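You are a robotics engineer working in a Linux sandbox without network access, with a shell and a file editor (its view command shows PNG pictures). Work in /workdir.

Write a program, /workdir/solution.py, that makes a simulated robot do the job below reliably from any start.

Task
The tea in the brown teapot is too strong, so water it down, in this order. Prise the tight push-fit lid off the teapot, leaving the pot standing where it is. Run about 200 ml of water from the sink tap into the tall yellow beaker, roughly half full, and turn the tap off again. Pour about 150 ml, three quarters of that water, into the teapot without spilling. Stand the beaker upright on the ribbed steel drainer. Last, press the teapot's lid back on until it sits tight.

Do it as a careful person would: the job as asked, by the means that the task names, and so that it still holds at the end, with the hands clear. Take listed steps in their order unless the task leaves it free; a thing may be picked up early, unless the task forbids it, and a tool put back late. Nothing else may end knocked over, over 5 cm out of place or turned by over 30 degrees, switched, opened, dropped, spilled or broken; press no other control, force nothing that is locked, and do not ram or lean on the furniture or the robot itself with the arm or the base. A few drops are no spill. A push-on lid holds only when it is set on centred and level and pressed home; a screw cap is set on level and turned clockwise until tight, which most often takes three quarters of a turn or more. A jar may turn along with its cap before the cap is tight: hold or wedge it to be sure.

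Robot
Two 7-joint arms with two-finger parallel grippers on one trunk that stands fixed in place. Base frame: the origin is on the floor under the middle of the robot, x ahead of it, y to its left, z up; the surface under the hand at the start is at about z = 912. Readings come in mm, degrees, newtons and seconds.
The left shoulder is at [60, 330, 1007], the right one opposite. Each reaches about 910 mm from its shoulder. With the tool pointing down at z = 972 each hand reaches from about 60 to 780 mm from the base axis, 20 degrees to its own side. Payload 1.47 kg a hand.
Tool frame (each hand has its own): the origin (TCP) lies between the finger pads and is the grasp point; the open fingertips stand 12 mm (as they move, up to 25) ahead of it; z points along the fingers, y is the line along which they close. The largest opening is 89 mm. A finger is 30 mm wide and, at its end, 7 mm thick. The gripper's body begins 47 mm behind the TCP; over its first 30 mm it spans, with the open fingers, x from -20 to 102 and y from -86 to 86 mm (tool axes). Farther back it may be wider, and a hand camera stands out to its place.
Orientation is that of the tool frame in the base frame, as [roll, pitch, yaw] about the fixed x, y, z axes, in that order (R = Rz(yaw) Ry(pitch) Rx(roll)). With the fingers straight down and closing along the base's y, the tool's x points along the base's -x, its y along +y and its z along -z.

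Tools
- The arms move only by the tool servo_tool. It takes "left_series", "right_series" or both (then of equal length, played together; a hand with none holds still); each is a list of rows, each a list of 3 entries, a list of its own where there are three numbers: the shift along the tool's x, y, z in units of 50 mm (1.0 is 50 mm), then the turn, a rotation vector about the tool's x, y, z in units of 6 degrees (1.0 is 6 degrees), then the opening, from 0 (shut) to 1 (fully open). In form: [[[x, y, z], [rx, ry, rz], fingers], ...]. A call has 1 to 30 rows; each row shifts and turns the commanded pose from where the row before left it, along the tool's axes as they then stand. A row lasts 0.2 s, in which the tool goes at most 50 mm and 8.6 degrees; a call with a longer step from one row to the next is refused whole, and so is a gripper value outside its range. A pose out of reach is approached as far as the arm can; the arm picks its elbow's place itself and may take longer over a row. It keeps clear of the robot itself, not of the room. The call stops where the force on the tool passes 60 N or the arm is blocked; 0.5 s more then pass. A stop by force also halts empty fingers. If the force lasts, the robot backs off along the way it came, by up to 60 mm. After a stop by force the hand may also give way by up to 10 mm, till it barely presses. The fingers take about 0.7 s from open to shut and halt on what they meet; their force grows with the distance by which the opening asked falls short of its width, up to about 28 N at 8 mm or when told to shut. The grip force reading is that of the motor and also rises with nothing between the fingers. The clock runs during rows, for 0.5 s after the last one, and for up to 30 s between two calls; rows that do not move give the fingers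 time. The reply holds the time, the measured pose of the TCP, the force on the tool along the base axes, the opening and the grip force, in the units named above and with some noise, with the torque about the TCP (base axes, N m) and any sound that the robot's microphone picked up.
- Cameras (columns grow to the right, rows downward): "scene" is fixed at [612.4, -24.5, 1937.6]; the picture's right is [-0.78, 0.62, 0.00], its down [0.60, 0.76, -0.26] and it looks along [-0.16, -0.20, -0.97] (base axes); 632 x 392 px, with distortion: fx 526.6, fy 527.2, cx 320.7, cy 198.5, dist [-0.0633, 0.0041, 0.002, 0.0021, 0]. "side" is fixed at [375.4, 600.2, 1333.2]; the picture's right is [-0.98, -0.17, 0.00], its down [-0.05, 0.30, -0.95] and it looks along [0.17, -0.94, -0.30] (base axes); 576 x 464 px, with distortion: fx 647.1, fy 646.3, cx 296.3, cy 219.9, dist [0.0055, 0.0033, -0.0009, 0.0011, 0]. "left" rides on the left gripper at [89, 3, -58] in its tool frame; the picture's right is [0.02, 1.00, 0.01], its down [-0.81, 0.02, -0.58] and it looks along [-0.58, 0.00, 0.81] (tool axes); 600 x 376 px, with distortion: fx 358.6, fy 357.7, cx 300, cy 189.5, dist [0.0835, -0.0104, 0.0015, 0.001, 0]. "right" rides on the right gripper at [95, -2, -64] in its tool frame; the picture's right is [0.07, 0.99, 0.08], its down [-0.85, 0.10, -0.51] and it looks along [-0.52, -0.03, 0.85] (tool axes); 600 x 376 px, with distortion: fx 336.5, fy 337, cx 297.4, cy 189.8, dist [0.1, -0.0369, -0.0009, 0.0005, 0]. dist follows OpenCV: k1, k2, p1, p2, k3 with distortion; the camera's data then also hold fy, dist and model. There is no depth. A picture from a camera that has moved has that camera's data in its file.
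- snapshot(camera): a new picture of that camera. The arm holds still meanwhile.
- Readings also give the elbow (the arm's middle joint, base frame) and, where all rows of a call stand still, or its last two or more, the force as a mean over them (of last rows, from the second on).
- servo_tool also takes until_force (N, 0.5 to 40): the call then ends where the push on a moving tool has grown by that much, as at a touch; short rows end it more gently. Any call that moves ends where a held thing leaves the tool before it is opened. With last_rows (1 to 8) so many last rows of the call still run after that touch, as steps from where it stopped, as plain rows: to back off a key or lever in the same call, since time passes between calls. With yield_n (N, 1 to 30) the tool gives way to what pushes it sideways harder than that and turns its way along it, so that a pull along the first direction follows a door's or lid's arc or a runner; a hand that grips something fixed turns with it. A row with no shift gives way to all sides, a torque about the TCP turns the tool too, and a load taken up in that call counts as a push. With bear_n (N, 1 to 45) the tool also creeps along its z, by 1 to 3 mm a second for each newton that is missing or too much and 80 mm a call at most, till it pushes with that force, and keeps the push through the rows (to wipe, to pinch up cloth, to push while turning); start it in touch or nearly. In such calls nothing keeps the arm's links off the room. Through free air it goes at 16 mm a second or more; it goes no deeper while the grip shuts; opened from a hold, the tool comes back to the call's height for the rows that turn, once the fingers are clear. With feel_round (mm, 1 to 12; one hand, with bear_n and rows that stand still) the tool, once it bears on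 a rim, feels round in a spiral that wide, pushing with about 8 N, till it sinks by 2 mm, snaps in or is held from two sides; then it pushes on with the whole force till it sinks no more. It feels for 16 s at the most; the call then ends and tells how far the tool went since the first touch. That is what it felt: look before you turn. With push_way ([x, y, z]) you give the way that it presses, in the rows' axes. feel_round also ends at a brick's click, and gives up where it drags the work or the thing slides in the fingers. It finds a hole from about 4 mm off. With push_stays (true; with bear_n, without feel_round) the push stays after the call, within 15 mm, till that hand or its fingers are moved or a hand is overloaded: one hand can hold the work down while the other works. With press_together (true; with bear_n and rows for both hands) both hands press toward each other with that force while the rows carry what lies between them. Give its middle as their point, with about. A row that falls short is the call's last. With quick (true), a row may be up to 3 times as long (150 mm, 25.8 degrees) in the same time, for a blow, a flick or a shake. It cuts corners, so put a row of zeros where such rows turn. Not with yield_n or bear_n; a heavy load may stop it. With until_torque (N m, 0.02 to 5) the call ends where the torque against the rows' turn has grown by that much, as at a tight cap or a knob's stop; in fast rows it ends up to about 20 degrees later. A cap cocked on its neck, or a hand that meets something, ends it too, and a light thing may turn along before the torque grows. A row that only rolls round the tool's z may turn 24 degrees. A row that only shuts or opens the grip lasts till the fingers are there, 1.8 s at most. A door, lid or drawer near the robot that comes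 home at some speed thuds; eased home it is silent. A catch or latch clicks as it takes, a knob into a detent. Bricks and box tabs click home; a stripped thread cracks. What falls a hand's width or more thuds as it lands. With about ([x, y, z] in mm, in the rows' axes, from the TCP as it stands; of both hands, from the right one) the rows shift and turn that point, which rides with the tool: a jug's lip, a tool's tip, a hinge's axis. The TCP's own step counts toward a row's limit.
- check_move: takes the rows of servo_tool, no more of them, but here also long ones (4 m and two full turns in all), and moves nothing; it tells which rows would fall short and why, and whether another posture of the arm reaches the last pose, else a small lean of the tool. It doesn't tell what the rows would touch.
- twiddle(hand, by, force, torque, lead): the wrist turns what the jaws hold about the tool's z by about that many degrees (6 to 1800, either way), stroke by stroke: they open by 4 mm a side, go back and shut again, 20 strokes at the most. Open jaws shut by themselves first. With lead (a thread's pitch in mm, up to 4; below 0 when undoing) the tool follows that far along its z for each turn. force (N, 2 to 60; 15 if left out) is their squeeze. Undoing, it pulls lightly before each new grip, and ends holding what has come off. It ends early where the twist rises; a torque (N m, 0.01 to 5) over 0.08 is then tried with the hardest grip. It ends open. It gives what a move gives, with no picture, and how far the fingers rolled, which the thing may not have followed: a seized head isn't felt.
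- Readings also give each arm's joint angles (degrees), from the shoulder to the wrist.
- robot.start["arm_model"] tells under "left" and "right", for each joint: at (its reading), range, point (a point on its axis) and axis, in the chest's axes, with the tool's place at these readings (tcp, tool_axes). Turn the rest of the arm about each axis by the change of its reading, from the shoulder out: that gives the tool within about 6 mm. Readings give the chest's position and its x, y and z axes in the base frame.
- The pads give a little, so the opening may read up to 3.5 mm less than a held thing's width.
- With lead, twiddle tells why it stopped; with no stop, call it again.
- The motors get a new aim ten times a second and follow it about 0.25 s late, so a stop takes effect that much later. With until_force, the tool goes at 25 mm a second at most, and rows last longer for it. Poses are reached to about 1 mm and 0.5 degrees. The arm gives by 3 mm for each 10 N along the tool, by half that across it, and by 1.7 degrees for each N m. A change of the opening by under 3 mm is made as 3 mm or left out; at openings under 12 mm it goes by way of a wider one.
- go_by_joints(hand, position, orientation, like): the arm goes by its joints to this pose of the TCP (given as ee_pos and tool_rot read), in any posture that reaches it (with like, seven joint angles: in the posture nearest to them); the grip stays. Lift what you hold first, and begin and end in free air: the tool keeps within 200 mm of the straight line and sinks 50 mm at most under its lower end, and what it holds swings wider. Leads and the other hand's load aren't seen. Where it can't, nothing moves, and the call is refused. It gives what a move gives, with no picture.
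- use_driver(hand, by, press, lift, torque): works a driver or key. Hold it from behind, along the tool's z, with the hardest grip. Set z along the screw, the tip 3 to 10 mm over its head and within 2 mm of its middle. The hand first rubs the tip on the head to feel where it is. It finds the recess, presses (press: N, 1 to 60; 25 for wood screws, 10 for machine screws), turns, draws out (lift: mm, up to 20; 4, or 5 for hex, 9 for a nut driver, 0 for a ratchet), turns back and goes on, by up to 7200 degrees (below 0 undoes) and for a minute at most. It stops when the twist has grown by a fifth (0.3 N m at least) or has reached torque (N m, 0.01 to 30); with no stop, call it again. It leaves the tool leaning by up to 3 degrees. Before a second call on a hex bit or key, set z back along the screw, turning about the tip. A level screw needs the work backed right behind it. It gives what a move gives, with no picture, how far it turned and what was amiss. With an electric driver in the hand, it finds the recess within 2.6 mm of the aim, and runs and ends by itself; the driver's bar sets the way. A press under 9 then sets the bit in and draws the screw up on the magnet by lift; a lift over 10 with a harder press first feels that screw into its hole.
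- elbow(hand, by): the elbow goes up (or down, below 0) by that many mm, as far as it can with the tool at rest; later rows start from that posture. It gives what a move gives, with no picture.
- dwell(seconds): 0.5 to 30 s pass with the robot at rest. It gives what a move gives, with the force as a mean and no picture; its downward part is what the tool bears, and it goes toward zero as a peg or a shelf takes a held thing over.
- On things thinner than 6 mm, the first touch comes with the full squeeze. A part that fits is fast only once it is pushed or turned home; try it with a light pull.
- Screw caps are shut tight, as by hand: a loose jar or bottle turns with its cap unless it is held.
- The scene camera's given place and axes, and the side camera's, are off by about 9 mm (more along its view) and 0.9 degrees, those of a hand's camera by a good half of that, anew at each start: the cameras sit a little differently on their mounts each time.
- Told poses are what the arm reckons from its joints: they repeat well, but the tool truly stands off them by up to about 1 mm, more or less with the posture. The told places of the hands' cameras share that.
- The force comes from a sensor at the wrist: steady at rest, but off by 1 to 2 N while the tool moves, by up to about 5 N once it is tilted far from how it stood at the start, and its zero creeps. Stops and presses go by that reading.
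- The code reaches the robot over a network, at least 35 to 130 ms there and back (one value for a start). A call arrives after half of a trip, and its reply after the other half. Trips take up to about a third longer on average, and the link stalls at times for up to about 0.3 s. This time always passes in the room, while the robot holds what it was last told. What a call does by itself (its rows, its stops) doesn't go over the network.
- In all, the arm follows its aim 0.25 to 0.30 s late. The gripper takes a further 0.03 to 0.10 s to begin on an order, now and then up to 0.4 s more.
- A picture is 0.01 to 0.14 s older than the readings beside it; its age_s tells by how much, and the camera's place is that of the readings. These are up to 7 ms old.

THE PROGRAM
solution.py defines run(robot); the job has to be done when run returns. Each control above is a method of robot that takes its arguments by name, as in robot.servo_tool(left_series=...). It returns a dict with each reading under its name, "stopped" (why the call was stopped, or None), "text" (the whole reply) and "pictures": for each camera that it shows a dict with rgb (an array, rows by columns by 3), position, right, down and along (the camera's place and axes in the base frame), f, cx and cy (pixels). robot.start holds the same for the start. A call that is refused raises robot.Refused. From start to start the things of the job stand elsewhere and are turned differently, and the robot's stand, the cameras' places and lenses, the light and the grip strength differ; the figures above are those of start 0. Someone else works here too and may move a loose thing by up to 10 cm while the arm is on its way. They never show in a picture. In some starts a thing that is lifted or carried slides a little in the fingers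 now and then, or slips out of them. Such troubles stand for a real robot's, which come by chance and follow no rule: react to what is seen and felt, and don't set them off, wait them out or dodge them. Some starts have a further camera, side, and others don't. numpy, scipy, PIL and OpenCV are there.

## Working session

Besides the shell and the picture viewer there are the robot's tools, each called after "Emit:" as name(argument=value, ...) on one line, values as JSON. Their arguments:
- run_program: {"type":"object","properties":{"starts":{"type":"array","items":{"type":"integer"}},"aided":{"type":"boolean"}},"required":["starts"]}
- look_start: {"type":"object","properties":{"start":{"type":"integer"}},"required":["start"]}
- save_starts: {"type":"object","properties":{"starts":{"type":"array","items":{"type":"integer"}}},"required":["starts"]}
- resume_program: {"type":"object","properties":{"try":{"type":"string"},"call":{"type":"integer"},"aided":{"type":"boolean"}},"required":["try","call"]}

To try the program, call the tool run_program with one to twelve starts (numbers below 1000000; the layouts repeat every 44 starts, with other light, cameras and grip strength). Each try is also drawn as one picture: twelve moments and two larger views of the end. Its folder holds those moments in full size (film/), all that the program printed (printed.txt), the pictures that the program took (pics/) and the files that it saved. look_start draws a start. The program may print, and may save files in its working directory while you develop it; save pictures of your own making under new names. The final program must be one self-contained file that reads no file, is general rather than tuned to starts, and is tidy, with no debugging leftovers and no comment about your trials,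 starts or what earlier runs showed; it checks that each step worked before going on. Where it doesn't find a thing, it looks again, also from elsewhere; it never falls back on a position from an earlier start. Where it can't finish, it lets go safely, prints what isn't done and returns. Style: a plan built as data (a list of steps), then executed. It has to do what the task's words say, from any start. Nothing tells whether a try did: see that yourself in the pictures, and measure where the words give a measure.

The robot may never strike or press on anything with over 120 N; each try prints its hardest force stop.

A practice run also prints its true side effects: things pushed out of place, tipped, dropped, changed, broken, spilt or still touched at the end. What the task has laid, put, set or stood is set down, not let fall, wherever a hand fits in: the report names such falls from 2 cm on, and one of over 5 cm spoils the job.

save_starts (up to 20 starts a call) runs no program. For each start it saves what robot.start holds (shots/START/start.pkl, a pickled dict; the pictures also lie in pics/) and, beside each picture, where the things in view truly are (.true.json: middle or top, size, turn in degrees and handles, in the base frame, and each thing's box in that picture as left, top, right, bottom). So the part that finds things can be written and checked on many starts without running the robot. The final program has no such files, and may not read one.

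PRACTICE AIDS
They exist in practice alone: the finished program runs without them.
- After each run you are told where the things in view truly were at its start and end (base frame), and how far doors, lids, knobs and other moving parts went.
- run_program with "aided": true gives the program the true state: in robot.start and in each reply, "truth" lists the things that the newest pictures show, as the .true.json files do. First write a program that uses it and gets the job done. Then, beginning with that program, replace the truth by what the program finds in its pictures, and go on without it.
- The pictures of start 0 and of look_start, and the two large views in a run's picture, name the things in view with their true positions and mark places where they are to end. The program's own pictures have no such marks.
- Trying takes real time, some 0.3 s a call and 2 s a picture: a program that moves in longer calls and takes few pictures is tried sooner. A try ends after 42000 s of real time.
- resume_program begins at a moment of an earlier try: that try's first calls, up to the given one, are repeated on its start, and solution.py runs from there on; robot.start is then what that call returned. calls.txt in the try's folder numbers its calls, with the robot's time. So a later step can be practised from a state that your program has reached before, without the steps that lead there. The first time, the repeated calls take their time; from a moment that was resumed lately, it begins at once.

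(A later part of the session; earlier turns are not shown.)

```bash
cd /workdir && wc -l src/*.py && cat src/a_base.py src/b_arm.py
```

```text
  117 src/a_base.py
   93 src/b_arm.py
  112 src/c_shapes.py
  101 src/d_view.py
  142 src/e_hand.py
   84 src/f_world.py
  221 src/g_plan.py
  151 src/h_find.py
  168 src/i_eyes.py
  132 src/j_strokes.py
  506 src/k_job.py
 1827 total
"""Water down the tea: lid off, fill the beaker at the tap, pour, beaker down, lid on.

Lengths are in mm, angles in degrees, forces in N and volumes in ml. The job is the
list PLAN at the end of this file.
"""
import contextlib
import copy
import itertools
import re
import warnings
from dataclasses import dataclass, field, replace

import cv2
import numpy as np
from scipy import ndimage
from scipy.optimize import least_squares
from scipy.spatial.transform import Rotation

HANDS = ("left", "right")
UP = np.array([0.0, 0.0, 1.0])
FULL_OPENING = 89.0


class Failed(Exception):
    """A step did not work."""


class Moved(Failed):
    """A thing is no longer where it was seen."""


class NoWay(Failed):
    """No free way was found for a move."""


class Refused(Failed):
    """The robot did not make a move as it was asked to."""


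# ---------------------------------------------------------------- geometry

def turn(vector):
    return Rotation.from_rotvec(np.radians(vector)).as_matrix()


def turn_vector(matrix):
    return np.degrees(Rotation.from_matrix(matrix).as_rotvec())


def pose(place, axes=None):
    result = np.eye(4)
    result[:3, 3] = place
    if axes is not None:
        result[:3, :3] = axes
    return result


def shifted(frame, by):
    return pose(by) @ frame


def turned(frame, point, vector):
    axes = turn(vector)
    return pose(point - axes @ point, axes) @ frame


def carry(frame, points):
    return np.asarray(points, float) @ frame[:3, :3].T + frame[:3, 3]


def length(vectors):
    return np.sqrt(np.sum(np.square(vectors), axis=-1))


def unit(vectors):
    return vectors / np.maximum(length(vectors), 1e-9)[..., None]


def heading(azimuth):
    angle = np.radians(azimuth)
    return np.stack([np.cos(angle), np.sin(angle), 0 * angle], axis=-1)


def azimuth_of(vector):
    return np.degrees(np.arctan2(vector[1], vector[0]))


def aim(azimuth, pitch, roll=0.0):
    """Tool axes with the fingers along an azimuth, pitched down, and the camera on top."""
    level = np.array([[0.0, 0, 1], [0, -1, 0], [1, 0, 0]])
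    return turn(UP * azimuth) @ turn([0, pitch, 0]) @ level @ turn(UP * roll)


def trace(frames, mm=20.0, degrees=5.0):
    """Poses along straight lines through the frames, without the first."""
    result = []
    for start, end in zip(frames, frames[1:]):
        shift = end[:3, 3] - start[:3, 3]
        twist = turn_vector(start[:3, :3].T @ end[:3, :3])
        count = int(np.ceil(max(length(shift) / mm, length(twist) / degrees, 1)))
        parts = np.arange(1, count + 1) / count
        result += [pose(start[:3, 3] + part * shift, start[:3, :3] @ axes)
                   for part, axes in zip(parts, turn(np.outer(parts, twist)))]
    return result


def beads(knots, spacing):
    """Rows spaced evenly along a polyline; columns after the third go along with it."""
    knots = np.asarray(knots, float)
    run = np.r_[0, np.cumsum(length(np.diff(knots[:, :3], axis=0)))]
    at = np.linspace(0, run[-1], int(run[-1] / spacing) + 2)
    return np.column_stack([np.interp(at, run, column) for column in knots.T])


def carry_balls(frame, balls):
    return np.column_stack([carry(frame, balls[:, :3]), balls[:, 3]])


# ---------------------------------------------------------------- the arms

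# Balls that fill each link: (joints that carry it, joint at its origin, joint whose axis runs
# along it, joint whose axis is its side), then rows of (across, side, along, radius).
LINK_BALLS = [
    ((1, 1, 0, 1), [(0, 0, -170, 55), (0, 0, -90, 52), (0, -5, 0, 60)]),
    ((2, 1, 2, 1), [(0, -68, 0, 55), (0, -65, 60, 48), (0, -32, 115, 48), (0, 0, 165, 48)]),
    ((3, 3, 2, 3), [(-45, 0, -80, 46), (-22, 0, -40, 48), (0, 0, 0, 54)]),
    ((4, 3, 4, 3), [(0, 58, 0, 50), (-35, 62, 35, 45), (-68, 50, 75, 44),
                    (-77, 22, 120, 44), (-77, 0, 160, 45)]),
    ((5, 4, 4, 5), [(0, 0, -150, 44), (0, 20, -118, 40), (0, 52, -88, 35), (0, 70, -48, 37),
                    (0, 64, 0, 45)]),
    ((6, 5, 6, 5), [(0, 0, 0, 50), (-38, 0, 0, 48), (-76, 0, 0, 47), (-42, 0, 32, 42),
                    (-76, 0, 45, 41)]),
]
PALM_BALLS = [(0, 0, -170, 41), (0, 42, -170, 14), (0, 16, -132, 40), (0, -16, -132, 40),
              (0, 22, -98, 34), (0, -22, -98, 34), (0, 28, -66, 27), (0, -28, -66, 27),
              (0, 0, -72, 27), (-42, 0, -112, 22), (-42, 0, -92, 22), (58, 0, -110, 16)]
# One finger's balls, shut and fully open.
FINGER_BALLS = np.array([
    [(8, 3, 17, 8), (-8, 3, 17, 8), (8, 6, 2, 9), (-8, 6, 2, 9), (0, 12, -20, 17),
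     (0, 40, -50, 14)],
    [(8, 48, 5, 8), (-8, 48, 5, 8), (8, 51, -10, 9), (-8, 51, -10, 9), (0, 56, -34, 17),
     (0, 74, -66, 14)]], float)


class Arm:
    """Kinematics and bulk of one arm, for whole batches of postures."""

    def __init__(self, model, chest, camera):
        self.zero = np.array(model["at"])
        self.low, self.high = np.array(model["range"]).T
        self.points = carry(chest, model["point"])
        self.axes = unit(np.array(model["axis"]) @ chest[:3, :3].T)
        self.tool = chest @ pose(model["tcp"], turn(turn_vector(np.array(model["tool_axes"]).T)))
        self.shoulder = self.points[0]
        self.camera = camera
        self.cross = np.array([np.cross(np.eye(3), axis) for axis in self.axes])
        outward = np.sign(self.axes[0, 2])
        carriers, balls = [], []
        for (carrier, origin, along, side), rows in LINK_BALLS:
            along, side = outward * self.axes[along], self.axes[side]
            frame = pose(self.points[origin], np.column_stack([np.cross(side, along), -outward * side, along]))
            balls.append(carry_balls(frame, np.array(rows, float)))
            carriers += [carrier] * len(rows)
        self.link_balls, self.carriers = np.vstack(balls), np.array(carriers)

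    def motions(self, joints):
        """How each link has moved from the model's posture: (postures, 8, 4, 4)."""
        angle = np.radians(joints - self.zero)[..., None, None]
        step = np.tile(np.eye(4), (len(joints), 7, 1, 1))
        step[..., :3, :3] += np.sin(angle) * self.cross + (1 - np.cos(angle)) * (self.cross @ self.cross)
        step[..., :3, 3] = self.points - (step[..., :3, :3] @ self.points[..., None])[..., 0]
        chain = np.tile(np.eye(4), (len(joints), 8, 1, 1))
        for joint in range(7):
            chain[:, joint + 1] = chain[:, joint] @ step[:, joint]
        return chain

    def tools(self, joints):
        return self.motions(joints)[:, 7] @ self.tool

    def approach(self, joints, goals, rounds):
        """Move toward the goal poses by the least joint motion, as the servo does."""
        for _ in range(rounds):
            chain = self.motions(joints)
            tool = chain[:, 7] @ self.tool
            axes = (chain[:, :7, :3, :3] @ self.axes[..., None])[..., 0]
            points = (chain[:, :7, :3, :3] @ self.points[..., None])[..., 0] + chain[:, :7, :3, 3]
            rates = np.concatenate([np.cross(axes, tool[:, None, :3, 3] - points) / 1000, axes], axis=2)
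            twist = turn_vector(goals[:, :3, :3] @ tool[:, :3, :3].transpose(0, 2, 1))
            error = np.hstack([(goals[:, :3, 3] - tool[:, :3, 3]) / 1000, np.radians(twist)])
            square = rates.transpose(0, 2, 1) @ rates + 2e-5 * np.eye(6)
            step = np.degrees(rates @ np.linalg.solve(square, error[..., None]))[..., 0]
            step /= np.maximum(np.abs(step).max(axis=1, keepdims=True) / 25, 1)
            joints = np.clip(joints + step, self.low, self.high)
        return joints, length(error) * 1000

    def hand_balls(self, opening):
        """The gripper's balls in the tool frame; the first eight are the fingertips."""
        part = opening / FULL_OPENING
        finger = FINGER_BALLS[0] + (FINGER_BALLS[1] - FINGER_BALLS[0]) * [part, part, part ** 2, part]
        fingers = np.stack([finger, finger * [1, -1, 1, 1]], axis=1).reshape(-1, 4)
        return np.vstack([fingers, PALM_BALLS, np.r_[self.camera + [4, 0, -14], 25]])

    def balls(self, joints, hand_balls):
        """Centres (postures, balls, 3) and radii of the links' balls, then the hand's."""
        chain = self.motions(joints)
        frames = np.concatenate([chain, chain[:, 7:] @ self.tool], axis=1)
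        frames = frames[:, np.r_[self.carriers, [8] * len(hand_balls)].astype(int)]
        balls = np.vstack([self.link_balls, hand_balls])
        return np.einsum("nbij,bj->nbi", frames[..., :3, :3], balls[:, :3]) + frames[..., :3, 3], balls[:, 3]
```

```bash
cd /workdir && cat src/c_shapes.py src/d_view.py src/e_hand.py
```

```text
# ---------------------------------------------------------------- the things' shapes

# Profiles are (radius, height) in a frame at the middle of the thing's foot.
POT_PROFILE = np.array([(48, 0), (74, 44), (73.4, 56), (66.6, 93), (46, 120)], float)
LID_PROFILE = np.array([(43.3, 1), (42.3, 7), (10, 14)], float)
BEAKER_PROFILE = np.array([(30, 0), (36.9, 125)], float)
POT_HEIGHT, MOUTH_RADIUS = 120.0, 40.0
LID_SEAT_HEIGHT, LID_HEIGHT, LID_RADIUS, KNOB_HEIGHT, KNOB_WIDTH = 119.0, 34.0, 43.0, 24.0, 25.0
BEAKER_HEIGHT, BEAKER_RADIUS, BEAKER_WALL, BEAKER_FLOOR = 125.0, 36.9, 2.0, 5.0
# Tubes are rows of (x, y, z, radius). The pot's spout points along its x.
POT_SPOUT = [(75, 0, 55, 18), (98, 0, 68, 14), (116, 0, 112, 11)]
POT_HANDLE = [(-70, 0, 98, 8), (-100, 0, 100, 8), (-116, 0, 80, 8), (-112, 0, 55, 8), (-78, 0, 35, 8)]

# The sink's frame is at the tap's foot, with x toward the wall and y toward the bowl.
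TAP_COLUMN = [(0, 0, 14, 20.5), (0, 0, 76, 20.5)]
TAP_RISER = [(0, 0, 92, 11.5), (0, 0, 233, 11.5)]
LEVER_HUB = [(0, -26, 54, 17), (0, -66, 54, 17)]
LEVER_ROD = [(0, -60, 75, 5.5), (0, -66, 156, 5.5)]
LEVER_PIVOT, LEVER_HANDLE, LEVER_WIDTH = np.array([0, -64.5, 54]), np.array([0, -64.5, 139]), 12.0
OUTLET = np.array([180.0, 0.0, 180.0])
TAP_NECK = [(90 - 90 * np.cos(a), 0, 233 + 90 * np.sin(a), 11.5) for a in np.linspace(0, np.pi, 19)]
TAP_NECK += [(*OUTLET + 10 * UP, 12.5)]
# Rectangles and boxes are (least x, most x, least y, most y[, least z, most z]).
BOWL = (-412, -42, 46, 477)
FREE_DRAINER = (-402, -20, -314, 8)
DRAIN = (-196, 261, -158)
RIBS_X = np.linspace(-368, -55, 8)
KITCHEN = {
    "drainer and worktop": (-500, 300, -1500, BOWL[2], -900, 0),
    "far worktop": (-500, 300, BOWL[3], 1500, -900, 0),
    "bowl's front": (-500, BOWL[0], 0, 500, -900, 0),
    "bowl's back": (BOWL[1], 300, 0, 500, -900, 0),
    "cupboards": (-1500, 300, -1500, 1500, -900, -80),
    "dish rack": (-360, -28, -900, -316, 0, 138),
    "plates, low": (-335, -55, -900, -358, 0, 215),
    "plates, middle": (-308, -82, -900, -362, 0, 255),
    "plates, high": (-268, -122, -900, -366, 0, 280),
    "scouring pads": (8, 300, -900, -225, 0, 142),
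    "washing-up liquid": (-8, 300, 128, 204, 0, 260),
    "hand wash": (-36, 300, 260, 400, 0, 260),
    "things beyond the bowl": (-480, 300, 530, 1500, 0, 300),
    "curtain": (35, 300, -1500, 1500, 262, 1500),
    "sill and wall": (65, 600, -1500, 1500, -900, 1500),
    "wall cupboard over the rack": (-290, 300, -1500, -480, 470, 1500),
    "left worktop": (-1500, 300, 530, 1500, -900, 20),
    "right worktop": (-1500, 300, -1500, -520, -900, 40),
    "left cupboards": (-1500, 300, 720, 1500, -900, 1500),
    "right cupboards": (-1500, 300, -1500, -750, -900, 1500),
}
# These are in the base frame: the camera's pole, and where the kitchen may be till the sink is found.
POLE = (-180, -85, -75, 45, 0, 2500)
UNSEEN_KITCHEN = [(230, 2000, -2000, 2000, 0, 1190), (620, 2000, -2000, 2000, 0, 2500),
                  (-2000, 2000, 640, 2000, 0, 2500), (-2000, 2000, -2000, -680, 0, 2500),
                  (400, 2000, -2000, -430, 1400, 2500)]


def ring(radius, height, count=48):
    return radius * heading(np.arange(count) * 360 / count) + height * UP


def lathe(profile, count=48):
    return np.vstack([ring(radius, height, count) for radius, height in profile])


def hull_outline(corners, eye, count=90):
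    """Points and outward normals along the outline of a convex body seen from the eye."""
    middle = corners.mean(axis=0)
    ahead = unit(middle - eye)
    plane = np.linalg.svd(ahead[None])[2][1:]
    flat = (corners - eye) @ plane.T / ((corners - eye) @ ahead)[:, None]
    order = cv2.convexHull((flat * 1000).astype(np.float32), returnPoints=False)[:, 0]
    after = np.roll(order, -1)
    run = np.r_[0, np.cumsum(length(flat[after] - flat[order]))]
    part, side = np.modf(np.interp((np.arange(count) + 0.5) / count * run[-1], run, np.arange(len(run))))
    start, end = corners[order[side.astype(int)]], corners[after[side.astype(int)]]
    points = start + part[:, None] * (end - start)
    normals = unit(np.cross(end - start, points - eye))
    return points, normals * np.sign(np.sum(normals * (points - middle), axis=1))[:, None]


def tube_outline(tube, eye):
    """Points along both edges of a tube seen from the eye, and the edges' directions."""
    along = unit(np.gradient(tube[:, :3], axis=0))
    out = unit(np.cross(along, tube[:, :3] - eye)) * tube[:, 3:]
    return np.concatenate([tube[:, :3] + out, tube[:, :3] - out], axis=-2), np.vstack([along, along])



def ball_ring(radius, height, size, count):
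    return np.column_stack([ring(radius, height, count), np.full(count, size)])


def beaker_bore(height):
    return np.interp(height, *BEAKER_PROFILE.T[::-1]) - BEAKER_WALL


def beaker_cells():
    """The middles of the cubes of 8 cubic mm that fill the beaker."""
    cells = np.mgrid[-37:38:2, -37:38:2, BEAKER_FLOOR + 1:BEAKER_HEIGHT:2].reshape(3, -1).T
    cells = cells[length(cells[:, :2]) < beaker_bore(cells[:, 2])]
    return cells + np.random.default_rng(0).uniform(-1, 1, cells.shape)


BEAKER_CELLS = beaker_cells()
# Spout and handle look alike from above, so room is left for both on either side.
POT_ARMS = np.vstack([beads(POT_SPOUT, 14), beads(POT_HANDLE, 14)])
POT_BALLS = np.vstack([(0, 0, 48, 74), ball_ring(41, 86, 27, 12), ball_ring(39, 113, 7, 20),
                       POT_ARMS, POT_ARMS * [-1, 1, 1, 1]])
LID_BALLS = np.vstack([(0, 0, 22, 13), ball_ring(35, 16, 8, 16)])
BEAKER_BALLS = np.vstack([(0, 0, 42, 33), (0, 0, 66, 34), (0, 0, 90, 35), ball_ring(21, 19, 10, 8),
                          ball_ring(27, 116, 11, 10)])

# ---------------------------------------------------------------- seeing

MOUNT_DOUBT = np.array([5, 5, 9, 0.55, 0.55, 0.55])


def nudged(frame, change):
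    return frame @ pose(change[:3], turn(change[3:]))


class Camera:
    """A camera's colour cast, and how far it sits from where it is said to be."""

    def __init__(self, name, picture):
        self.name = name
        self.mount = np.zeros(6)
        pixels = picture["rgb"].reshape(-1, 3).astype(float)
        pixels = pixels[(pixels.min(axis=1) > 40) & (pixels.max(axis=1) < 240)]
        self.cast = np.median(pixels / pixels.mean(axis=1, keepdims=True), axis=0)


class View:
    """One picture, with maps of its colours and of what the robot's own bulk hides."""

    def __init__(self, camera, picture, robot_balls=np.zeros((0, 4))):
        self.camera, self.picture, self.robot_balls = camera, picture, robot_balls
        axes = np.column_stack([picture[key] for key in ("right", "down", "along")])
        self.told = pose(picture["position"], turn(turn_vector(axes)))
        self.focal = np.array([picture["f"], picture.get("fy", picture["f"])])
        self.centre = np.array([picture["cx"], picture["cy"]])
        self.lens = np.array(picture.get("dist", np.zeros(5)), float)
        self.rgb = cv2.GaussianBlur((picture["rgb"] / camera.cast).astype(np.float32), (0, 0), 0.7)
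        red, green, blue = self.rgb.transpose(2, 0, 1)
        total = red + green + blue + 30
        self.colours = {
            "brown": np.clip((red - green - np.maximum(green - blue - 0.12 * total, 0)) / total / 0.08, 0, 1),
            "yellow": np.clip((np.minimum(red, green) - blue - 1.5 * np.abs(red - green)) / total / 0.12, 0, 1),
            "dark": np.clip(3 * (0.85 - total / ndimage.maximum_filter(total, 11)), 0, 1)}
        self.paleness = (blue + 2) / (red + green + 8)
        self.slopes = np.gradient(np.log(total + 60))[::-1]
        self.open = np.ones(red.shape, np.float32)

    def frame(self, mount=None):
        return nudged(self.told, self.camera.mount if mount is None else mount)

    def eye(self):
        return self.frame()[:3, 3]

    def pixels(self, points, mount=None):
        frame = self.frame(mount)
        local = (points - frame[:3, 3]) @ frame[:3, :3]
        flat = np.clip(local[..., :2] / np.maximum(local[..., 2:], 1e-3), -4, 4)
        x, y = flat[..., 0], flat[..., 1]
        k1, k2, p1, p2, k3 = self.lens
        r2 = np.minimum(x * x + y * y, 1.3)
        gain = 1 + r2 * (k1 + r2 * (k2 + r2 * k3))
        bent = np.stack([x * gain + 2 * p1 * x * y + p2 * (r2 + 2 * x * x),
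                         y * gain + 2 * p2 * x * y + p1 * (r2 + 2 * y * y)], axis=-1)
        return bent * self.focal + self.centre

    def rays(self, pixels):
        flat = cv2.undistortPoints(((pixels - self.centre) / self.focal)[:, None], np.eye(3), self.lens)[:, 0]
        return unit(np.column_stack([flat, np.ones(len(flat))])) @ self.frame()[:3, :3].T

    def sample(self, image, pixels):
        return ndimage.map_coordinates(image, [pixels[..., 1], pixels[..., 0]], order=1, cval=0.0)

    def behind(self, balls):
        """The same view, with what these balls cover marked as hidden."""
        view = copy.copy(self)
        view.open = self.open.copy()
        frame = self.frame()
        toward = balls[:, :3] - frame[:3, 3]
        across = unit(np.cross(toward, frame[:3, 1]))
        planes = np.stack([across, np.cross(unit(toward), across)], axis=1)
        rims = balls[:, None, :3] + ring(1.05, 0, 12)[:, :2] @ planes * balls[:, 3, None, None]
        ahead = ((rims - frame[:3, 3]) @ frame[:3, 2]).min(axis=1) > 5
        for rim in self.pixels(rims[ahead]):
            cv2.fillConvexPoly(view.open, rim.round().astype(np.int32), 0.0)
        return view

    def edges(self, colour, points, normals, reach):
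        """Where the colour ends, within reach (pixels) of each point along its normal.

        Gives the pixels, the normals in the picture, which points are in sight and which found an edge.
        """
        start = self.pixels(points)
        across = unit(self.pixels(points + 0.5 * normals) - start)
        steps = np.arange(-reach - 3, reach + 3.1, 0.5)
        lines = start[:, None] + steps[:, None] * across[:, None]
        shade = np.stack([self.sample(self.rgb[..., band], lines) for band in range(3)], axis=-1)
        slope = length(shade[:, 7:-5] - shade[:, 5:-7]) / (shade[:, 6:-6].mean(axis=-1) + 40)
        tint = self.sample(self.colours[colour], lines)
        strength = slope * np.clip(tint[:, :-12] - 1.5 * tint[:, 12:] - 0.15, 0, 0.3)
        best = strength[:, 1:-1].argmax(axis=1) + 1
        before, peak, after = (strength[np.arange(len(best)), best + side] for side in (-1, 0, 1))
        fine = np.clip((after - before) / np.maximum(2 * (2 * peak - before - after), 1e-9), -1, 1)
        sighted = self.sample(self.open, lines).min(axis=1) > 0.5
        found = sighted & (peak > 0.008) & (peak >= np.maximum(before, after))
        return start + (steps[best + 6] + 0.5 * fine)[:, None] * across, across, sighted, found



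# ---------------------------------------------------------------- working the robot

def between_fingers(frame):
    """The nearest frame, in the tool's, of a round thing that the fingers are shut on."""
    return pose(frame[:3, 3] * [1, 0, 1], turn([0, np.degrees(np.arctan2(frame[0, 2], frame[2, 2])), 0]))


class Link:
    """The robot's controls, with the latest readings and the sounds heard so far."""

    def __init__(self, robot):
        self.robot, self.readings, self.sounds = robot, dict(robot.start), []

    def call(self, control, **arguments):
        try:
            reply = getattr(self.robot, control)(**arguments)
        except self.robot.Refused as refusal:
            raise Refused(f"{control} was refused: {refusal}") from refusal
        self.readings.update(reply)
        if reply.get("heard"):
            self.sounds.append(str(reply["heard"]))
        return reply

    def lid_is_tight(self):
        """The lid snaps as it goes home and pops as it comes loose."""
        return re.findall("snap|pop", " ".join(self.sounds))[-1:] == ["snap"]

    def wait(self, seconds):
        return self.call("dwell", seconds=float(np.clip(seconds, 0.5, 30)))["t"]


class Hand:
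    """One arm with its gripper, its camera and the thing that it holds."""

    def __init__(self, name, link):
        self.name, self.link, self.load, self.asked = name, link, None, FULL_OPENING
        self.side = 1 if name == "left" else -1
        self.way_out = []
        readings = link.readings
        picture = readings["pictures"].get(name) or self.picture()
        self.camera = Camera(name, picture)
        self.lens = np.linalg.inv(self.tool()) @ View(self.camera, picture).told
        chest = pose(readings["chest position"], np.array(readings["chest axes"]).T)
        self.arm = Arm(readings["arm_model"][name], chest, self.lens[:3, 3])

    def reading(self, what):
        return np.array(self.link.readings[f"{self.name}_{what}"], float)

    def tool(self):
        axes = Rotation.from_euler("xyz", self.reading("tool_rot"), degrees=True).as_matrix()
        return pose(self.reading("ee_pos"), axes)

    def joints(self):
        return self.reading("joint angles")

    def width(self):
        return float(self.reading("grip_width"))

    def force(self):
        return self.reading("contact_force")

    def picture(self):
        return self.link.call("snapshot", camera=self.name)["pictures"][self.name]

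    def bulk(self):
        """The arm's balls as it stands."""
        centres, radii = self.arm.balls(self.joints()[None], np.zeros((0, 4)))
        gripper = carry_balls(self.tool(), self.arm.hand_balls(self.width()))
        return np.vstack([np.column_stack([centres[0], radii]), gripper])

    def send(self, steps, **options):
        """Play steps given in the tool's frame; tells why they were stopped, if they were."""
        rows = [[(step[:3, 3] / 50).tolist(), (turn_vector(step[:3, :3]) / 6).tolist(),
                 self.asked / FULL_OPENING] for step in steps]
        for first in range(0, len(rows), 30):
            series = {f"{self.name}_series": rows[first:first + 30]}
            stopped = self.link.call("servo_tool", **series, **options)["stopped"]
            self.check_load()
            if stopped:
                return stopped
        return None

    def check_load(self):
        if self.load and self.width() < self.load.width - 12:
            lost = self.load
            self.release(FULL_OPENING)
            lost.fallen = True
            raise Failed(f"the {lost.name} slipped out of the fingers")

    def feel(self, frames, mm=40.0, degrees=7.0, **options):
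        """Move through the frames; tells why the move was stopped, if it was."""
        path = [self.tool()]
        path += trace(path + list(frames), mm, degrees)
        return self.send([np.linalg.inv(a) @ b for a, b in zip(path, path[1:])], **options)

    def glide(self, frames, mm=40.0, degrees=7.0, **options):
        """Move through the frames in free air."""
        stopped = self.feel(frames, mm, degrees, **options)
        if stopped or length((self.tool() - frames[-1])[:3, 3]) > 12:
            raise Failed(f"the {self.name} hand did not get there: {stopped or 'it fell short'}")

    def bear_down(self, force):
        self.send([np.eye(4)] * 8, bear_n=force, push_way=(-self.tool()[2, :3]).tolist())

    def back_out(self):
        """Leave a tight place by the shifts noted on the way in."""
        shifts, self.way_out = self.way_out, []
        if shifts:
            self.glide([shifted(self.tool(), shift) for shift in np.cumsum(shifts, axis=0)], mm=22)

    def grip(self, opening):
        if opening != self.asked:
            self.asked = opening
            self.send([np.eye(4)] * 3)

    def swing(self, joints):
        """Go to a posture by the joints."""
        goal = self.arm.tools(joints[None])[0]
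        with warnings.catch_warnings():
            warnings.simplefilter("ignore")
            angles = Rotation.from_matrix(goal[:3, :3]).as_euler("xyz", degrees=True)
        reply = self.link.call("go_by_joints", hand=self.name, position=goal[:3, 3].tolist(),
                               orientation=angles.tolist(), like=joints.tolist())
        self.check_load()
        if reply["stopped"] or np.abs(self.joints() - joints).max() > 15:
            raise Refused(f"the {self.name} arm did not take the posture: {reply['stopped']}")

    def take(self, thing):
        self.grip(0.0)
        if abs(self.width() - thing.width) > 5:
            self.grip(min(thing.width + 25, FULL_OPENING))
            raise Failed(f"the fingers did not shut on the {thing.name}")
        thing.frame = between_fingers(np.linalg.inv(self.tool()) @ thing.frame)
        thing.hand, thing.handled, self.load = self, True, thing

    def release(self, opening):
        if self.load:
            self.load.frame, self.load.hand = self.load.pose(), None
        self.load = None
        self.grip(opening)
```

```bash
cd /workdir && cat src/f_world.py src/g_plan.py src/h_find.py
```

```text
# ---------------------------------------------------------------- what is known of the room

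@dataclass(eq=False)
class Thing:
    """A loose thing. Its frame is in the tool's while a hand holds it, and None till it is found."""
    name: str
    colour: str
    profile: np.ndarray
    balls: np.ndarray
    width: float = 0.0
    frame: np.ndarray = None
    hand: Hand = None
    handled: bool = False
    fallen: bool = False

    def pose(self):
        return self.hand.tool() @ self.frame if self.hand else self.frame

    def foot(self):
        return self.pose()[:3, 3]

    def outlines(self, frame, eye):
        """Rows of (colour within, points, outward normals, blur) for the edges that show from the eye."""
        return [(self.colour, *hull_outline(carry(frame, lathe(self.profile)), eye), 0.0)]

    def bulk(self):
        return np.zeros((0, 4)) if self.frame is None else carry_balls(self.pose(), self.balls)


class Teapot(Thing):
    covered = True

    def outlines(self, frame, eye):
        """Glaze seen at a slant mirrors the steel, which blurs its edges. The open mouth is crisp."""
        (colour, points, normals, _), = super().outlines(frame, eye)
        heights = points[:, 2] - frame[2, 3]
        slanted = (heights < 90) & (unit(eye - points)[:, 2] > 0.82)
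        soft = slanted | (normals[:, 2] < -0.3) | (heights > 112)
        rows = [(colour, points[~soft], normals[~soft], 0.0), (colour, points[soft], normals[soft], 2.0)]
        mouth = carry(frame, ring(MOUTH_RADIUS, POT_HEIGHT, 60)), ring(1, 0, 60) @ frame[:3, :3].T
        return rows if self.covered else [*rows, ("dark", *mouth, 0.0)]


class World:
    def __init__(self, robot):
        self.link = Link(robot)
        self.hands = self.left, self.right = [Hand(name, self.link) for name in HANDS]
        self.things = self.pot, self.lid, self.beaker = (
            Teapot("teapot", "brown", POT_PROFILE, POT_BALLS),
            Thing("lid", "brown", LID_PROFILE, LID_BALLS, KNOB_WIDTH),
            Thing("beaker", "yellow", BEAKER_PROFILE, BEAKER_BALLS, 70.0))
        self.top, self.water = 912.0, 0.0
        self.sink = self.neck = None
        self.reserved = np.zeros((0, 4))

    def other(self, hand):
        return self.right if hand is self.left else self.left

    def boxes(self):
        """Pairs of a frame and the boxes that stand in it."""
        if self.sink is None:
            return [(np.eye(4), np.array([POLE, *UNSEEN_KITCHEN]))]
        return [(np.eye(4), np.array([POLE])), (self.sink, np.array(list(KITCHEN.values())))]

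    def balls(self, without=()):
        """The tap's and the things' balls, leaving out those named."""
        parts = {thing.name: thing.bulk() for thing in self.things}
        if self.sink is not None:
            body = np.vstack([beads(tube, 14) for tube in (TAP_COLUMN, TAP_RISER, LEVER_HUB)])
            parts["tap"] = np.vstack([carry_balls(self.sink, body), carry_balls(self.neck, beads(TAP_NECK, 14))])
            parts["lever"] = carry_balls(self.sink, beads(LEVER_ROD, 10))
        return np.vstack([np.zeros((0, 4))] + [balls for name, balls in parts.items() if name not in without])

    def free_spots(self, thing, border, spacing=25):
        """Places on the drainer for the thing, each with its gap to the other things."""
        x0, x1, y0, y1 = np.array(FREE_DRAINER) + border * np.array([1, -1, 1, -1])
        grid = itertools.product(*(np.linspace(a, b, int((b - a) / spacing) + 2) for a, b in ((x0, x1), (y0, y1))), [0])
        spots = carry(self.sink, list(grid))
        spots[:, 2] = self.top
        balls = self.balls([thing.name])
        gaps = (length(spots[:, None, :2] - balls[:, :2]) - balls[:, 3]).min(axis=1) - thing.profile[:, 0].max()
        return [(spot, gap) for spot, gap in zip(spots, gaps) if gap > 8]


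# ---------------------------------------------------------------- planning moves

LEAST_GAP, LINK_MARGIN, JOINT_MARGIN = 5.0, 12.0, 6.0
WRIST, WRIST_REACH = (0, 0, -247), 722.0
DETOURS = [None, 0, (-130, 0, 0), 80, (-250, 0, 60), (-100, 150, 40), (60, 0, 120)]
SEED_POSTURES = np.random.default_rng(1).uniform([-60, -40, -70, 25, -170, -60, -170],
                                                 [90, 60, 70, 130, 170, 130, 170], (24, 7))


@dataclass
class Stroke:
    """One way to do something: the poses that the tool passes, and how little that way is liked."""
    frames: list
    cost: float = 0.0
    note: object = None


def ball_gaps(points, balls):
    if not len(balls):
        return np.full(points.shape[:-1], np.inf)
    squares = np.sum(points ** 2, axis=-1)[..., None] - 2 * points @ balls[:, :3].T + np.sum(balls[:, :3] ** 2, axis=1)
    return (np.sqrt(np.abs(squares)) - balls[:, 3]).min(axis=-1)


def box_gaps(points, boxes):
    beyond = np.maximum(boxes[:, ::2] - points[..., None, :], points[..., None, :] - boxes[:, 1::2])
    return length(np.maximum(beyond, 0)).min(axis=-1)


class Planner:
    """Finds postures and ways for one arm that keep clear of the room and of the robot."""

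    def __init__(self, world, hand, opening=None, without=()):
        self.hand, self.arm = hand, hand.arm
        self.hand_balls = hand.arm.hand_balls(hand.width() if opening is None else opening)
        self.own = len(self.arm.link_balls) + len(self.hand_balls)
        if hand.load:
            without = [*without, hand.load.name]
            self.hand_balls = np.vstack([self.hand_balls, carry_balls(hand.load.frame, hand.load.balls)])
        self.balls = np.vstack([world.balls(without), world.reserved, world.other(hand).bulk() + [0, 0, 0, 8]])
        self.boxes = [(np.linalg.inv(frame), boxes) for frame, boxes in world.boxes()]
        carriers = np.r_[self.arm.carriers, [8] * len(self.hand_balls)]
        self.pairs = np.nonzero(carriers[:, None] + 3 <= carriers)
        self.margins = np.where(carriers < 8, LINK_MARGIN, 0.0) - 1000.0 * (carriers == 1)
        self.random = np.random.default_rng(int(hand.link.readings["t"] * 10))

    def room(self, points):
        return np.min([ball_gaps(points, self.balls)]
                      + [box_gaps(carry(frame, points), boxes) for frame, boxes in self.boxes], axis=0)

    def promise(self, stroke):
        """A quick estimate of a stroke's cost, from the gripper's gap and the wrist's distance."""
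        centres = np.array([carry(frame, self.hand_balls[:, :3]) for frame in stroke.frames])
        gaps = (self.room(centres) - self.hand_balls[:, 3]).min(axis=0)
        stretch = max(length(carry(frame, WRIST) - self.arm.shoulder) for frame in stroke.frames)
        if gaps.min() < LEAST_GAP or stretch > WRIST_REACH:
            return np.inf
        strains = [(35 - gaps[:self.own - len(self.arm.link_balls)].min()) / 15, (stretch - WRIST_REACH + 50) / 40]
        return stroke.cost + np.sum(np.maximum(strains, 0) ** 2)

    def ranked(self, strokes):
        promises = [self.promise(stroke) for stroke in strokes]
        return [strokes[index] for index in np.argsort(promises) if np.isfinite(promises[index])]

    def gaps(self, joints):
        """Per posture, the least gap round arm and load, and round the arm alone."""
        if len(joints) > 200:
            return np.hstack([self.gaps(joints[:200]), self.gaps(joints[200:])])
        centres, radii = self.arm.balls(joints, self.hand_balls)
        gaps = self.room(centres) - radii - self.margins
        a, b = self.pairs
        inner = (length(centres[:, a] - centres[:, b]) - radii[a] - radii[b]).min(axis=1) - LINK_MARGIN
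        return np.minimum([gaps.min(axis=1), gaps[:, :self.own].min(axis=1)], inner)

    def slack(self, joints):
        return np.minimum(joints - self.arm.low, self.arm.high - joints).min(axis=1)

    def follow(self, ways, which, joints, least=LEAST_GAP):
        """Run each posture along its way; gives the costs (infinite if barred) and the last postures."""
        paths = {index: [ways[index][0], *trace(ways[index], 25, 8)] for index in set(which)}
        ends = np.array([len(paths[index]) for index in which])
        joints, worst = joints.copy(), np.zeros(len(joints))
        for step in range(max(ends, default=0)):
            going = np.flatnonzero(np.isfinite(worst) & (step < ends))
            if not len(going):
                break
            goals = np.array([paths[index][step] for index in which[going]])
            after, error = self.arm.approach(joints[going], goals, 4)
            (gap, arm_gap), slack = self.gaps(after), self.slack(after)
            jump = np.abs(after - joints[going]).max(axis=1)
            strains = [(35 - arm_gap) / 15, (25 - slack) / 15, jump / 20, (after[:, 3] - 130) / 20]
            cost = np.sum(np.maximum(strains, 0) ** 2, axis=0)
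            cost[(error > 2) | (gap < least) | (slack < JOINT_MARGIN) | (jump > 32)] = np.inf
            joints[going], worst[going] = after, np.maximum(worst[going], cost)
        return worst, joints

    def postures(self, strokes):
        """Rows of (cost, stroke, posture at its start) for all ways found, the best first."""
        if not strokes:
            return []
        now = self.hand.joints()
        seeds = np.vstack([now, SEED_POSTURES])
        which = np.arange(len(strokes)).repeat(len(seeds))
        goals = np.array([stroke.frames[0] for stroke in strokes])[which]
        joints, error = self.arm.approach(np.tile(seeds, (len(strokes), 1)), goals, 24)
        usable = (error < 1) & (self.slack(joints) > JOINT_MARGIN)
        which, joints = which[usable], joints[usable]
        costs, _ = self.follow([stroke.frames for stroke in strokes], which, joints)
        costs += np.array([stroke.cost for stroke in strokes])[which] + length(joints - now) / 200
        return [(costs[i], strokes[which[i]], joints[i]) for i in np.argsort(costs) if np.isfinite(costs[i])]

    def least_gap(self):
        """The gap to keep on leaving the present posture, which may itself be a tight one."""
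        return min(LEAST_GAP, self.gaps(self.hand.joints()[None])[0, 0] - 2)

    def route(self, goal):
        """Postures with free joint moves between them from here to the goal, by two random trees."""
        start, least = self.hand.joints(), self.least_gap()

        def farthest(source, target):
            line = np.linspace(source, target, int(np.abs(target - source).max() / 2.5) + 2)
            needed = np.minimum(least + 0.6 * np.minimum(length(line - start), length(line - goal)), 20)
            barred = np.flatnonzero(self.gaps(line)[0] < needed)
            return line[max(barred[0] - 3, 0)] if len(barred) else target

        def grow(tree, target):
            way = min(tree, key=lambda way: length(way[-1] - target))
            tree.append([*way, farthest(way[-1], target)])
            return tree[-1]

        trees, target = [[[start]], [[goal]]], goal
        for _ in range(80 if self.gaps(goal[None])[0, 0] > least else 0):
            out = grow(trees[0], target)
            back = grow(trees[1], out[-1])
            if back[-1] is out[-1]:
                way, route = (out + back[::-1] if out[0] is start else back + out[::-1]), [0]
                while route[-1] < len(way) - 1:
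                    later = range(len(way) - 1, route[-1], -1)
                    route.append(next((i for i in later if farthest(way[route[-1]], way[i]) is way[i]), later[-1]))
                return [way[i] for i in route]
            trees.reverse()
            target = start + self.random.uniform() * (goal - start) + self.random.normal(0, 30, 7)
            target = np.clip(target, self.arm.low + JOINT_MARGIN, self.arm.high - JOINT_MARGIN)
        return None

    def hops(self, start, end):
        """Split a joint move into parts in which the tool keeps near a straight line."""
        places = self.arm.tools(np.linspace(start, end, 11))[:, :3, 3]
        sag = min(places[0, 2], places[-1, 2]) - places[:, 2].min()
        if sag < 25 and length(places - np.linspace(places[0], places[-1], 11)).max() < 120:
            return [end]
        return self.hops(start, (start + end) / 2) + self.hops((start + end) / 2, end)


def lead_in(here, there, detour):
    """The tool's way between two poses: straight, over a height, or through a shifted midpoint."""
    if detour is None:
        return [here, there]
    if np.isscalar(detour):
        top = max(here[2, 3], there[2, 3]) + detour
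        return [here, *(shifted(end, (top - end[2, 3]) * UP) for end in (here, there)), there]
    half_turn = turn(turn_vector(there[:3, :3] @ here[:3, :3].T) / 2)
    return [here, pose((here + there)[:3, 3] / 2 + detour, half_turn @ here[:3, :3]), there]


def best_glide(mover, planner, strokes):
    """(cost, stroke, way there) for the best stroke that the servo reaches from the present posture."""
    joints = mover.hand.joints()[None]
    here, best = mover.arm.tools(joints)[0], (np.inf, None, None)
    for rank, detour in enumerate(DETOURS):
        hopeful = [stroke for stroke in strokes if stroke.cost + 1.5 * rank < best[0]]
        if not hopeful:
            break
        leads = [lead_in(here, stroke.frames[0], detour) for stroke in hopeful]
        costs, starts = mover.follow(leads, np.arange(len(leads)), joints.repeat(len(leads), axis=0), mover.least_gap())
        free = np.flatnonzero(np.isfinite(costs))
        costs = 0.5 * costs + 0.2 * rank + [stroke.cost for stroke in hopeful]
        costs[free] += planner.follow([stroke.frames for stroke in hopeful], free, starts[free])[0]
        if costs.min() < best[0]:
            best = (costs.min(), hopeful[costs.argmin()], leads[costs.argmin()][1:])
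    return best


def reach(world, hand, strokes, **surroundings):
    """Choose the best of the strokes, bring the hand to its start and give that stroke back.

    The surroundings are the Planner's options for the stroke itself.
    """
    hand.back_out()
    planner = Planner(world, hand, **surroundings)
    ranked = planner.ranked(strokes)
    for first in range(0, min(len(ranked), 240), 40):
        stroke = reach_one_of(world, planner, ranked[first:first + 40])
        if stroke:
            return stroke
    raise NoWay(f"the {hand.name} hand has no free way")


def reach_one_of(world, planner, strokes):
    """Water is carried by the servo alone, since a move by the joints would tip it."""
    hand = planner.hand
    wet = hand.load is world.beaker and world.water > 0
    for _ in range(4):
        mover = Planner(world, hand)
        cost, stroke, lead = best_glide(mover, planner, strokes)
        rivals = [] if wet else [rival for rival in strokes if rival.cost + 1.2 < cost]
        options = [row for row in planner.postures(rivals)[:6] if row[0] + 0.8 < cost]
        routes = ((rival, mover.route(joints)) for _, rival, joints in options)
        stroke, route = next((pair for pair in routes if pair[1]), (stroke, None))
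        if route is None:
            if stroke:
                hand.glide(lead, *((22, 5) if wet else (40, 7)))
            return stroke
        with contextlib.suppress(Refused):
            for start, end in zip(route, route[1:]):
                for joints in mover.hops(start, end):
                    hand.swing(joints)
            return stroke
    return None


# ---------------------------------------------------------------- finding things in pictures

def peaks(scores, size, count):
    """Flat indices of the highest local maxima."""
    tops = np.flatnonzero(scores == ndimage.maximum_filter(scores, size))
    return tops[np.argsort(-scores.flat[tops])][:count]


def edge_votes(views, tubes, frames):
    """How well the pictures' edges follow the tubes' outlines, for each of the tubes' frames."""
    middle = np.linalg.inv(frames[len(frames) // 2])
    votes = np.zeros(len(frames))
    for view in views:
        eye = carry(middle, view.eye())
        points, along = (np.vstack(part) for part in zip(*(tube_outline(tube, eye) for tube in tubes)))
        here, there = (view.pixels(local @ frames[:, :3, :3].transpose(0, 2, 1) + frames[:, None, :3, 3])
                       for local in (points, points + along))
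        run = unit(there - here)
        right, down = (view.sample(slope * view.open, here) for slope in view.slopes)
        edge = np.abs(right * run[..., 1] - down * run[..., 0])
        clutter = np.abs(right * run[..., 0] + down * run[..., 1])
        votes += (np.tanh(edge / 0.08) - np.tanh(clutter / 0.08)).mean(axis=1)
    return votes


def placements(frame, xs=(0,), ys=(0,), yaws=(0,)):
    grid = np.array(list(itertools.product(xs, ys, yaws)), float)
    changes = np.tile(np.eye(4), (len(grid), 1, 1))
    changes[:, :2, 3], changes[:, :3, :3] = grid[:, :2], turn(grid[:, 2:] * UP)
    return frame @ changes


def span(half, step):
    return np.arange(-half, half + step / 2, step)


def best_placement(views, tubes, frame, **ranges):
    frames = placements(frame, **ranges)
    votes = edge_votes(views, tubes, frames)
    return frames[votes.argmax()], votes.max()


def seam(x0, x1, y0, y1):
    return beads([(x0, y0, 1, 0.8), (x1, y1, 1, 0.8)], 30)


LENGTHWISE_SEAMS = ([seam(x, x, -300, -15) for x in RIBS_X] + [seam(x, x, 90, 430) for x in BOWL[:2]]
                    + [seam(x, x, -300, 450) for x in (-450, -496)])
CROSSWISE_SEAMS = [seam(-380, -80, y, y) for y in (20, *BOWL[2:], 514)] + [ball_ring(24, 0, 4, 30) + [*DRAIN, 0]]
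TAP_BODY = [beads(tube, 4) for tube in (TAP_COLUMN, TAP_RISER, LEVER_HUB, LEVER_ROD)]


def find_sink(views, top):
    """The sink's frame from its ribs, rims and tap, and by how much it beats the next best."""
    xs, yaws = span(220, 3), span(15, 1)
    frames = placements(pose([800, 0, top]), xs=xs, yaws=yaws)
    votes = edge_votes(views, LENGTHWISE_SEAMS, frames).reshape(len(xs), len(yaws))
    whole = LENGTHWISE_SEAMS + CROSSWISE_SEAMS + TAP_BODY
    found = []
    for frame in frames[peaks(votes, (15, 31), 5)]:
        frame, _ = best_placement(views, whole, frame, ys=span(300, 3))
        found.append(best_placement(views, whole, frame, xs=span(4, 2), ys=span(4, 2), yaws=span(0.8, 0.4)))
    found.sort(key=lambda pair: -pair[1])
    return found[0][0], found[0][1] / max(found[1][1], 1e-6)


def fit_tap(views, sink):
    """The sink's frame, set exactly on the tap."""
    for shifts in (span(34, 2), span(3, 0.5)):
        sink, _ = best_placement(views, TAP_BODY, sink, xs=shifts, ys=shifts)
    return sink


def fit_neck(views, sink):
    """The frame of the tap's swivelling neck. Chrome shows lengthwise streaks that end at its outline."""
    frames = placements(sink, yaws=140 + span(50, 0.5))
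    votes = sum(weight * edge_votes(views, [beads(TAP_NECK, 4) * [1, 1, 1, width]], frames)
                for width, weight in ((0.2, 1), (0.6, 1), (1, 2), (1.4, -1), (1.8, -1)))
    return frames[ndimage.gaussian_filter1d(votes, 1.5).argmax()]


def colour_spots(thing, views, centre, half):
    """The places round the centre where the thing would cover most of its own colour."""
    xs, ys = span(half[0], 7), span(half[1], 7)
    frames = placements(pose(centre), xs, ys)
    heights = np.linspace(*thing.profile[[0, -1], 1], 5)[1:]
    body = lathe(zip(0.9 * np.interp(heights, *thing.profile.T[::-1]), heights), 10)
    votes = sum(view.sample((2 * view.colours[thing.colour] - 1) * view.open,
                            view.pixels(frames[:, None, :3, 3] + body)).mean(axis=1) for view in views)
    votes = ndimage.gaussian_filter(votes.reshape(len(xs), len(ys)), 1)
    return [frames[index] for index in peaks(votes, 11, 3) if votes.flat[index] > 0.05]


@dataclass
class Fit:
    """An outline laid on the pictures: its frame, the edge points found and how firmly they fix it."""
    frame: np.ndarray
    points: np.ndarray
    firmness: np.ndarray
    share: float

    def good(self):
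        return len(self.points) >= 20 and self.share > 0.42


def fit_outline(thing, views, frame, about, doubt, reaches=(14, 8, 4, 2, 2)):
    """Shift and turn a thing in the frame `about`, within the doubt, onto its edges in the views."""
    relative, doubt, change = np.linalg.inv(about) @ frame, np.array(doubt) + 1e-3, np.zeros(6)
    for within in reaches:
        nearby = [nudged(about, change + step) for step in 0.1 * np.eye(7, 6, -1)]
        frame = nearby[0] @ relative
        firmness, pull, hits, in_sight = np.diag(doubt ** -2), -change / doubt ** 2, [], 0
        for view in views:
            scale = view.focal[0] / length(carry(frame, thing.profile[-1, 1] * UP) - view.eye())
            for colour, points, normals, blur in thing.outlines(frame, view.eye()):
                noise, search = 0.5 + (0.15 + blur) * scale, round(max((within + blur) * scale, 3))
                pixels, across, sighted, found = view.edges(colour, points, normals, search)
                local = carry(np.linalg.inv(nearby[0]), points[found])
                moved = view.pixels(np.array([carry(near, local) for near in nearby]))
                miss, *others = np.sum((moved - pixels[found]) * across[found], axis=-1)
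                rates = (others - miss) / 0.1
                weights = 0.25 / (noise ** 2 + (2 * miss / within) ** 2)
                firmness += (rates * weights) @ rates.T
                pull -= rates @ (weights * miss)
                hits.append(points[found][np.abs(miss) < 2.5 * noise])
                in_sight += sighted.sum()
        change += np.linalg.solve(firmness, pull)
    hits = np.vstack(hits)
    return Fit(nudged(about, change) @ relative, hits, firmness, len(hits) / max(in_sight, 1))


def water_in(view, beaker, expected):
    """The water in the beaker, from where the yellow of its inner wall turns pale; None if nowhere."""
    wall = carry(beaker, lathe([(beaker_bore(height), height) for height in (BEAKER_FLOOR, BEAKER_HEIGHT)], 120))
    low, high = wall.reshape(2, -1, 3)
    levels = np.arange(low[:, 2].min(), high[:, 2].min() + 3, 0.25)
    parts = (levels[:, None] - low[:, 2]) / np.maximum(high[:, 2] - low[:, 2], 1)
    points = low + parts[..., None] * (high - low)
    local, eye = (carry(np.linalg.inv(beaker), place) for place in (points, view.eye()))
    at_rim = eye + (local - eye) * (eye[2] - BEAKER_HEIGHT) / np.maximum(eye[2] - local[..., 2:], 1)
    pixels = view.pixels(points)
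    seen = (parts > 0.03) & (parts < 0.95) & (length(at_rim[..., :2]) < BEAKER_RADIUS - 4)
    seen &= view.sample(view.open, pixels) > 0.9
    paleness = view.sample(view.paleness, pixels)
    both = seen[:-12] & seen[12:]
    drops = np.sum(np.clip(paleness[:-12] - paleness[12:], -0.15, 0.15) * both, axis=1) / (both.sum(axis=1) + 6)
    volumes = 0.008 * np.searchsorted(np.sort(carry(beaker, BEAKER_CELLS)[:, 2]), levels[6:-6])
    drops = ndimage.gaussian_filter1d(drops, 3) * (np.abs(volumes - expected) < 50)
    return volumes[drops.argmax()] if drops.max() > 0.025 else None
```

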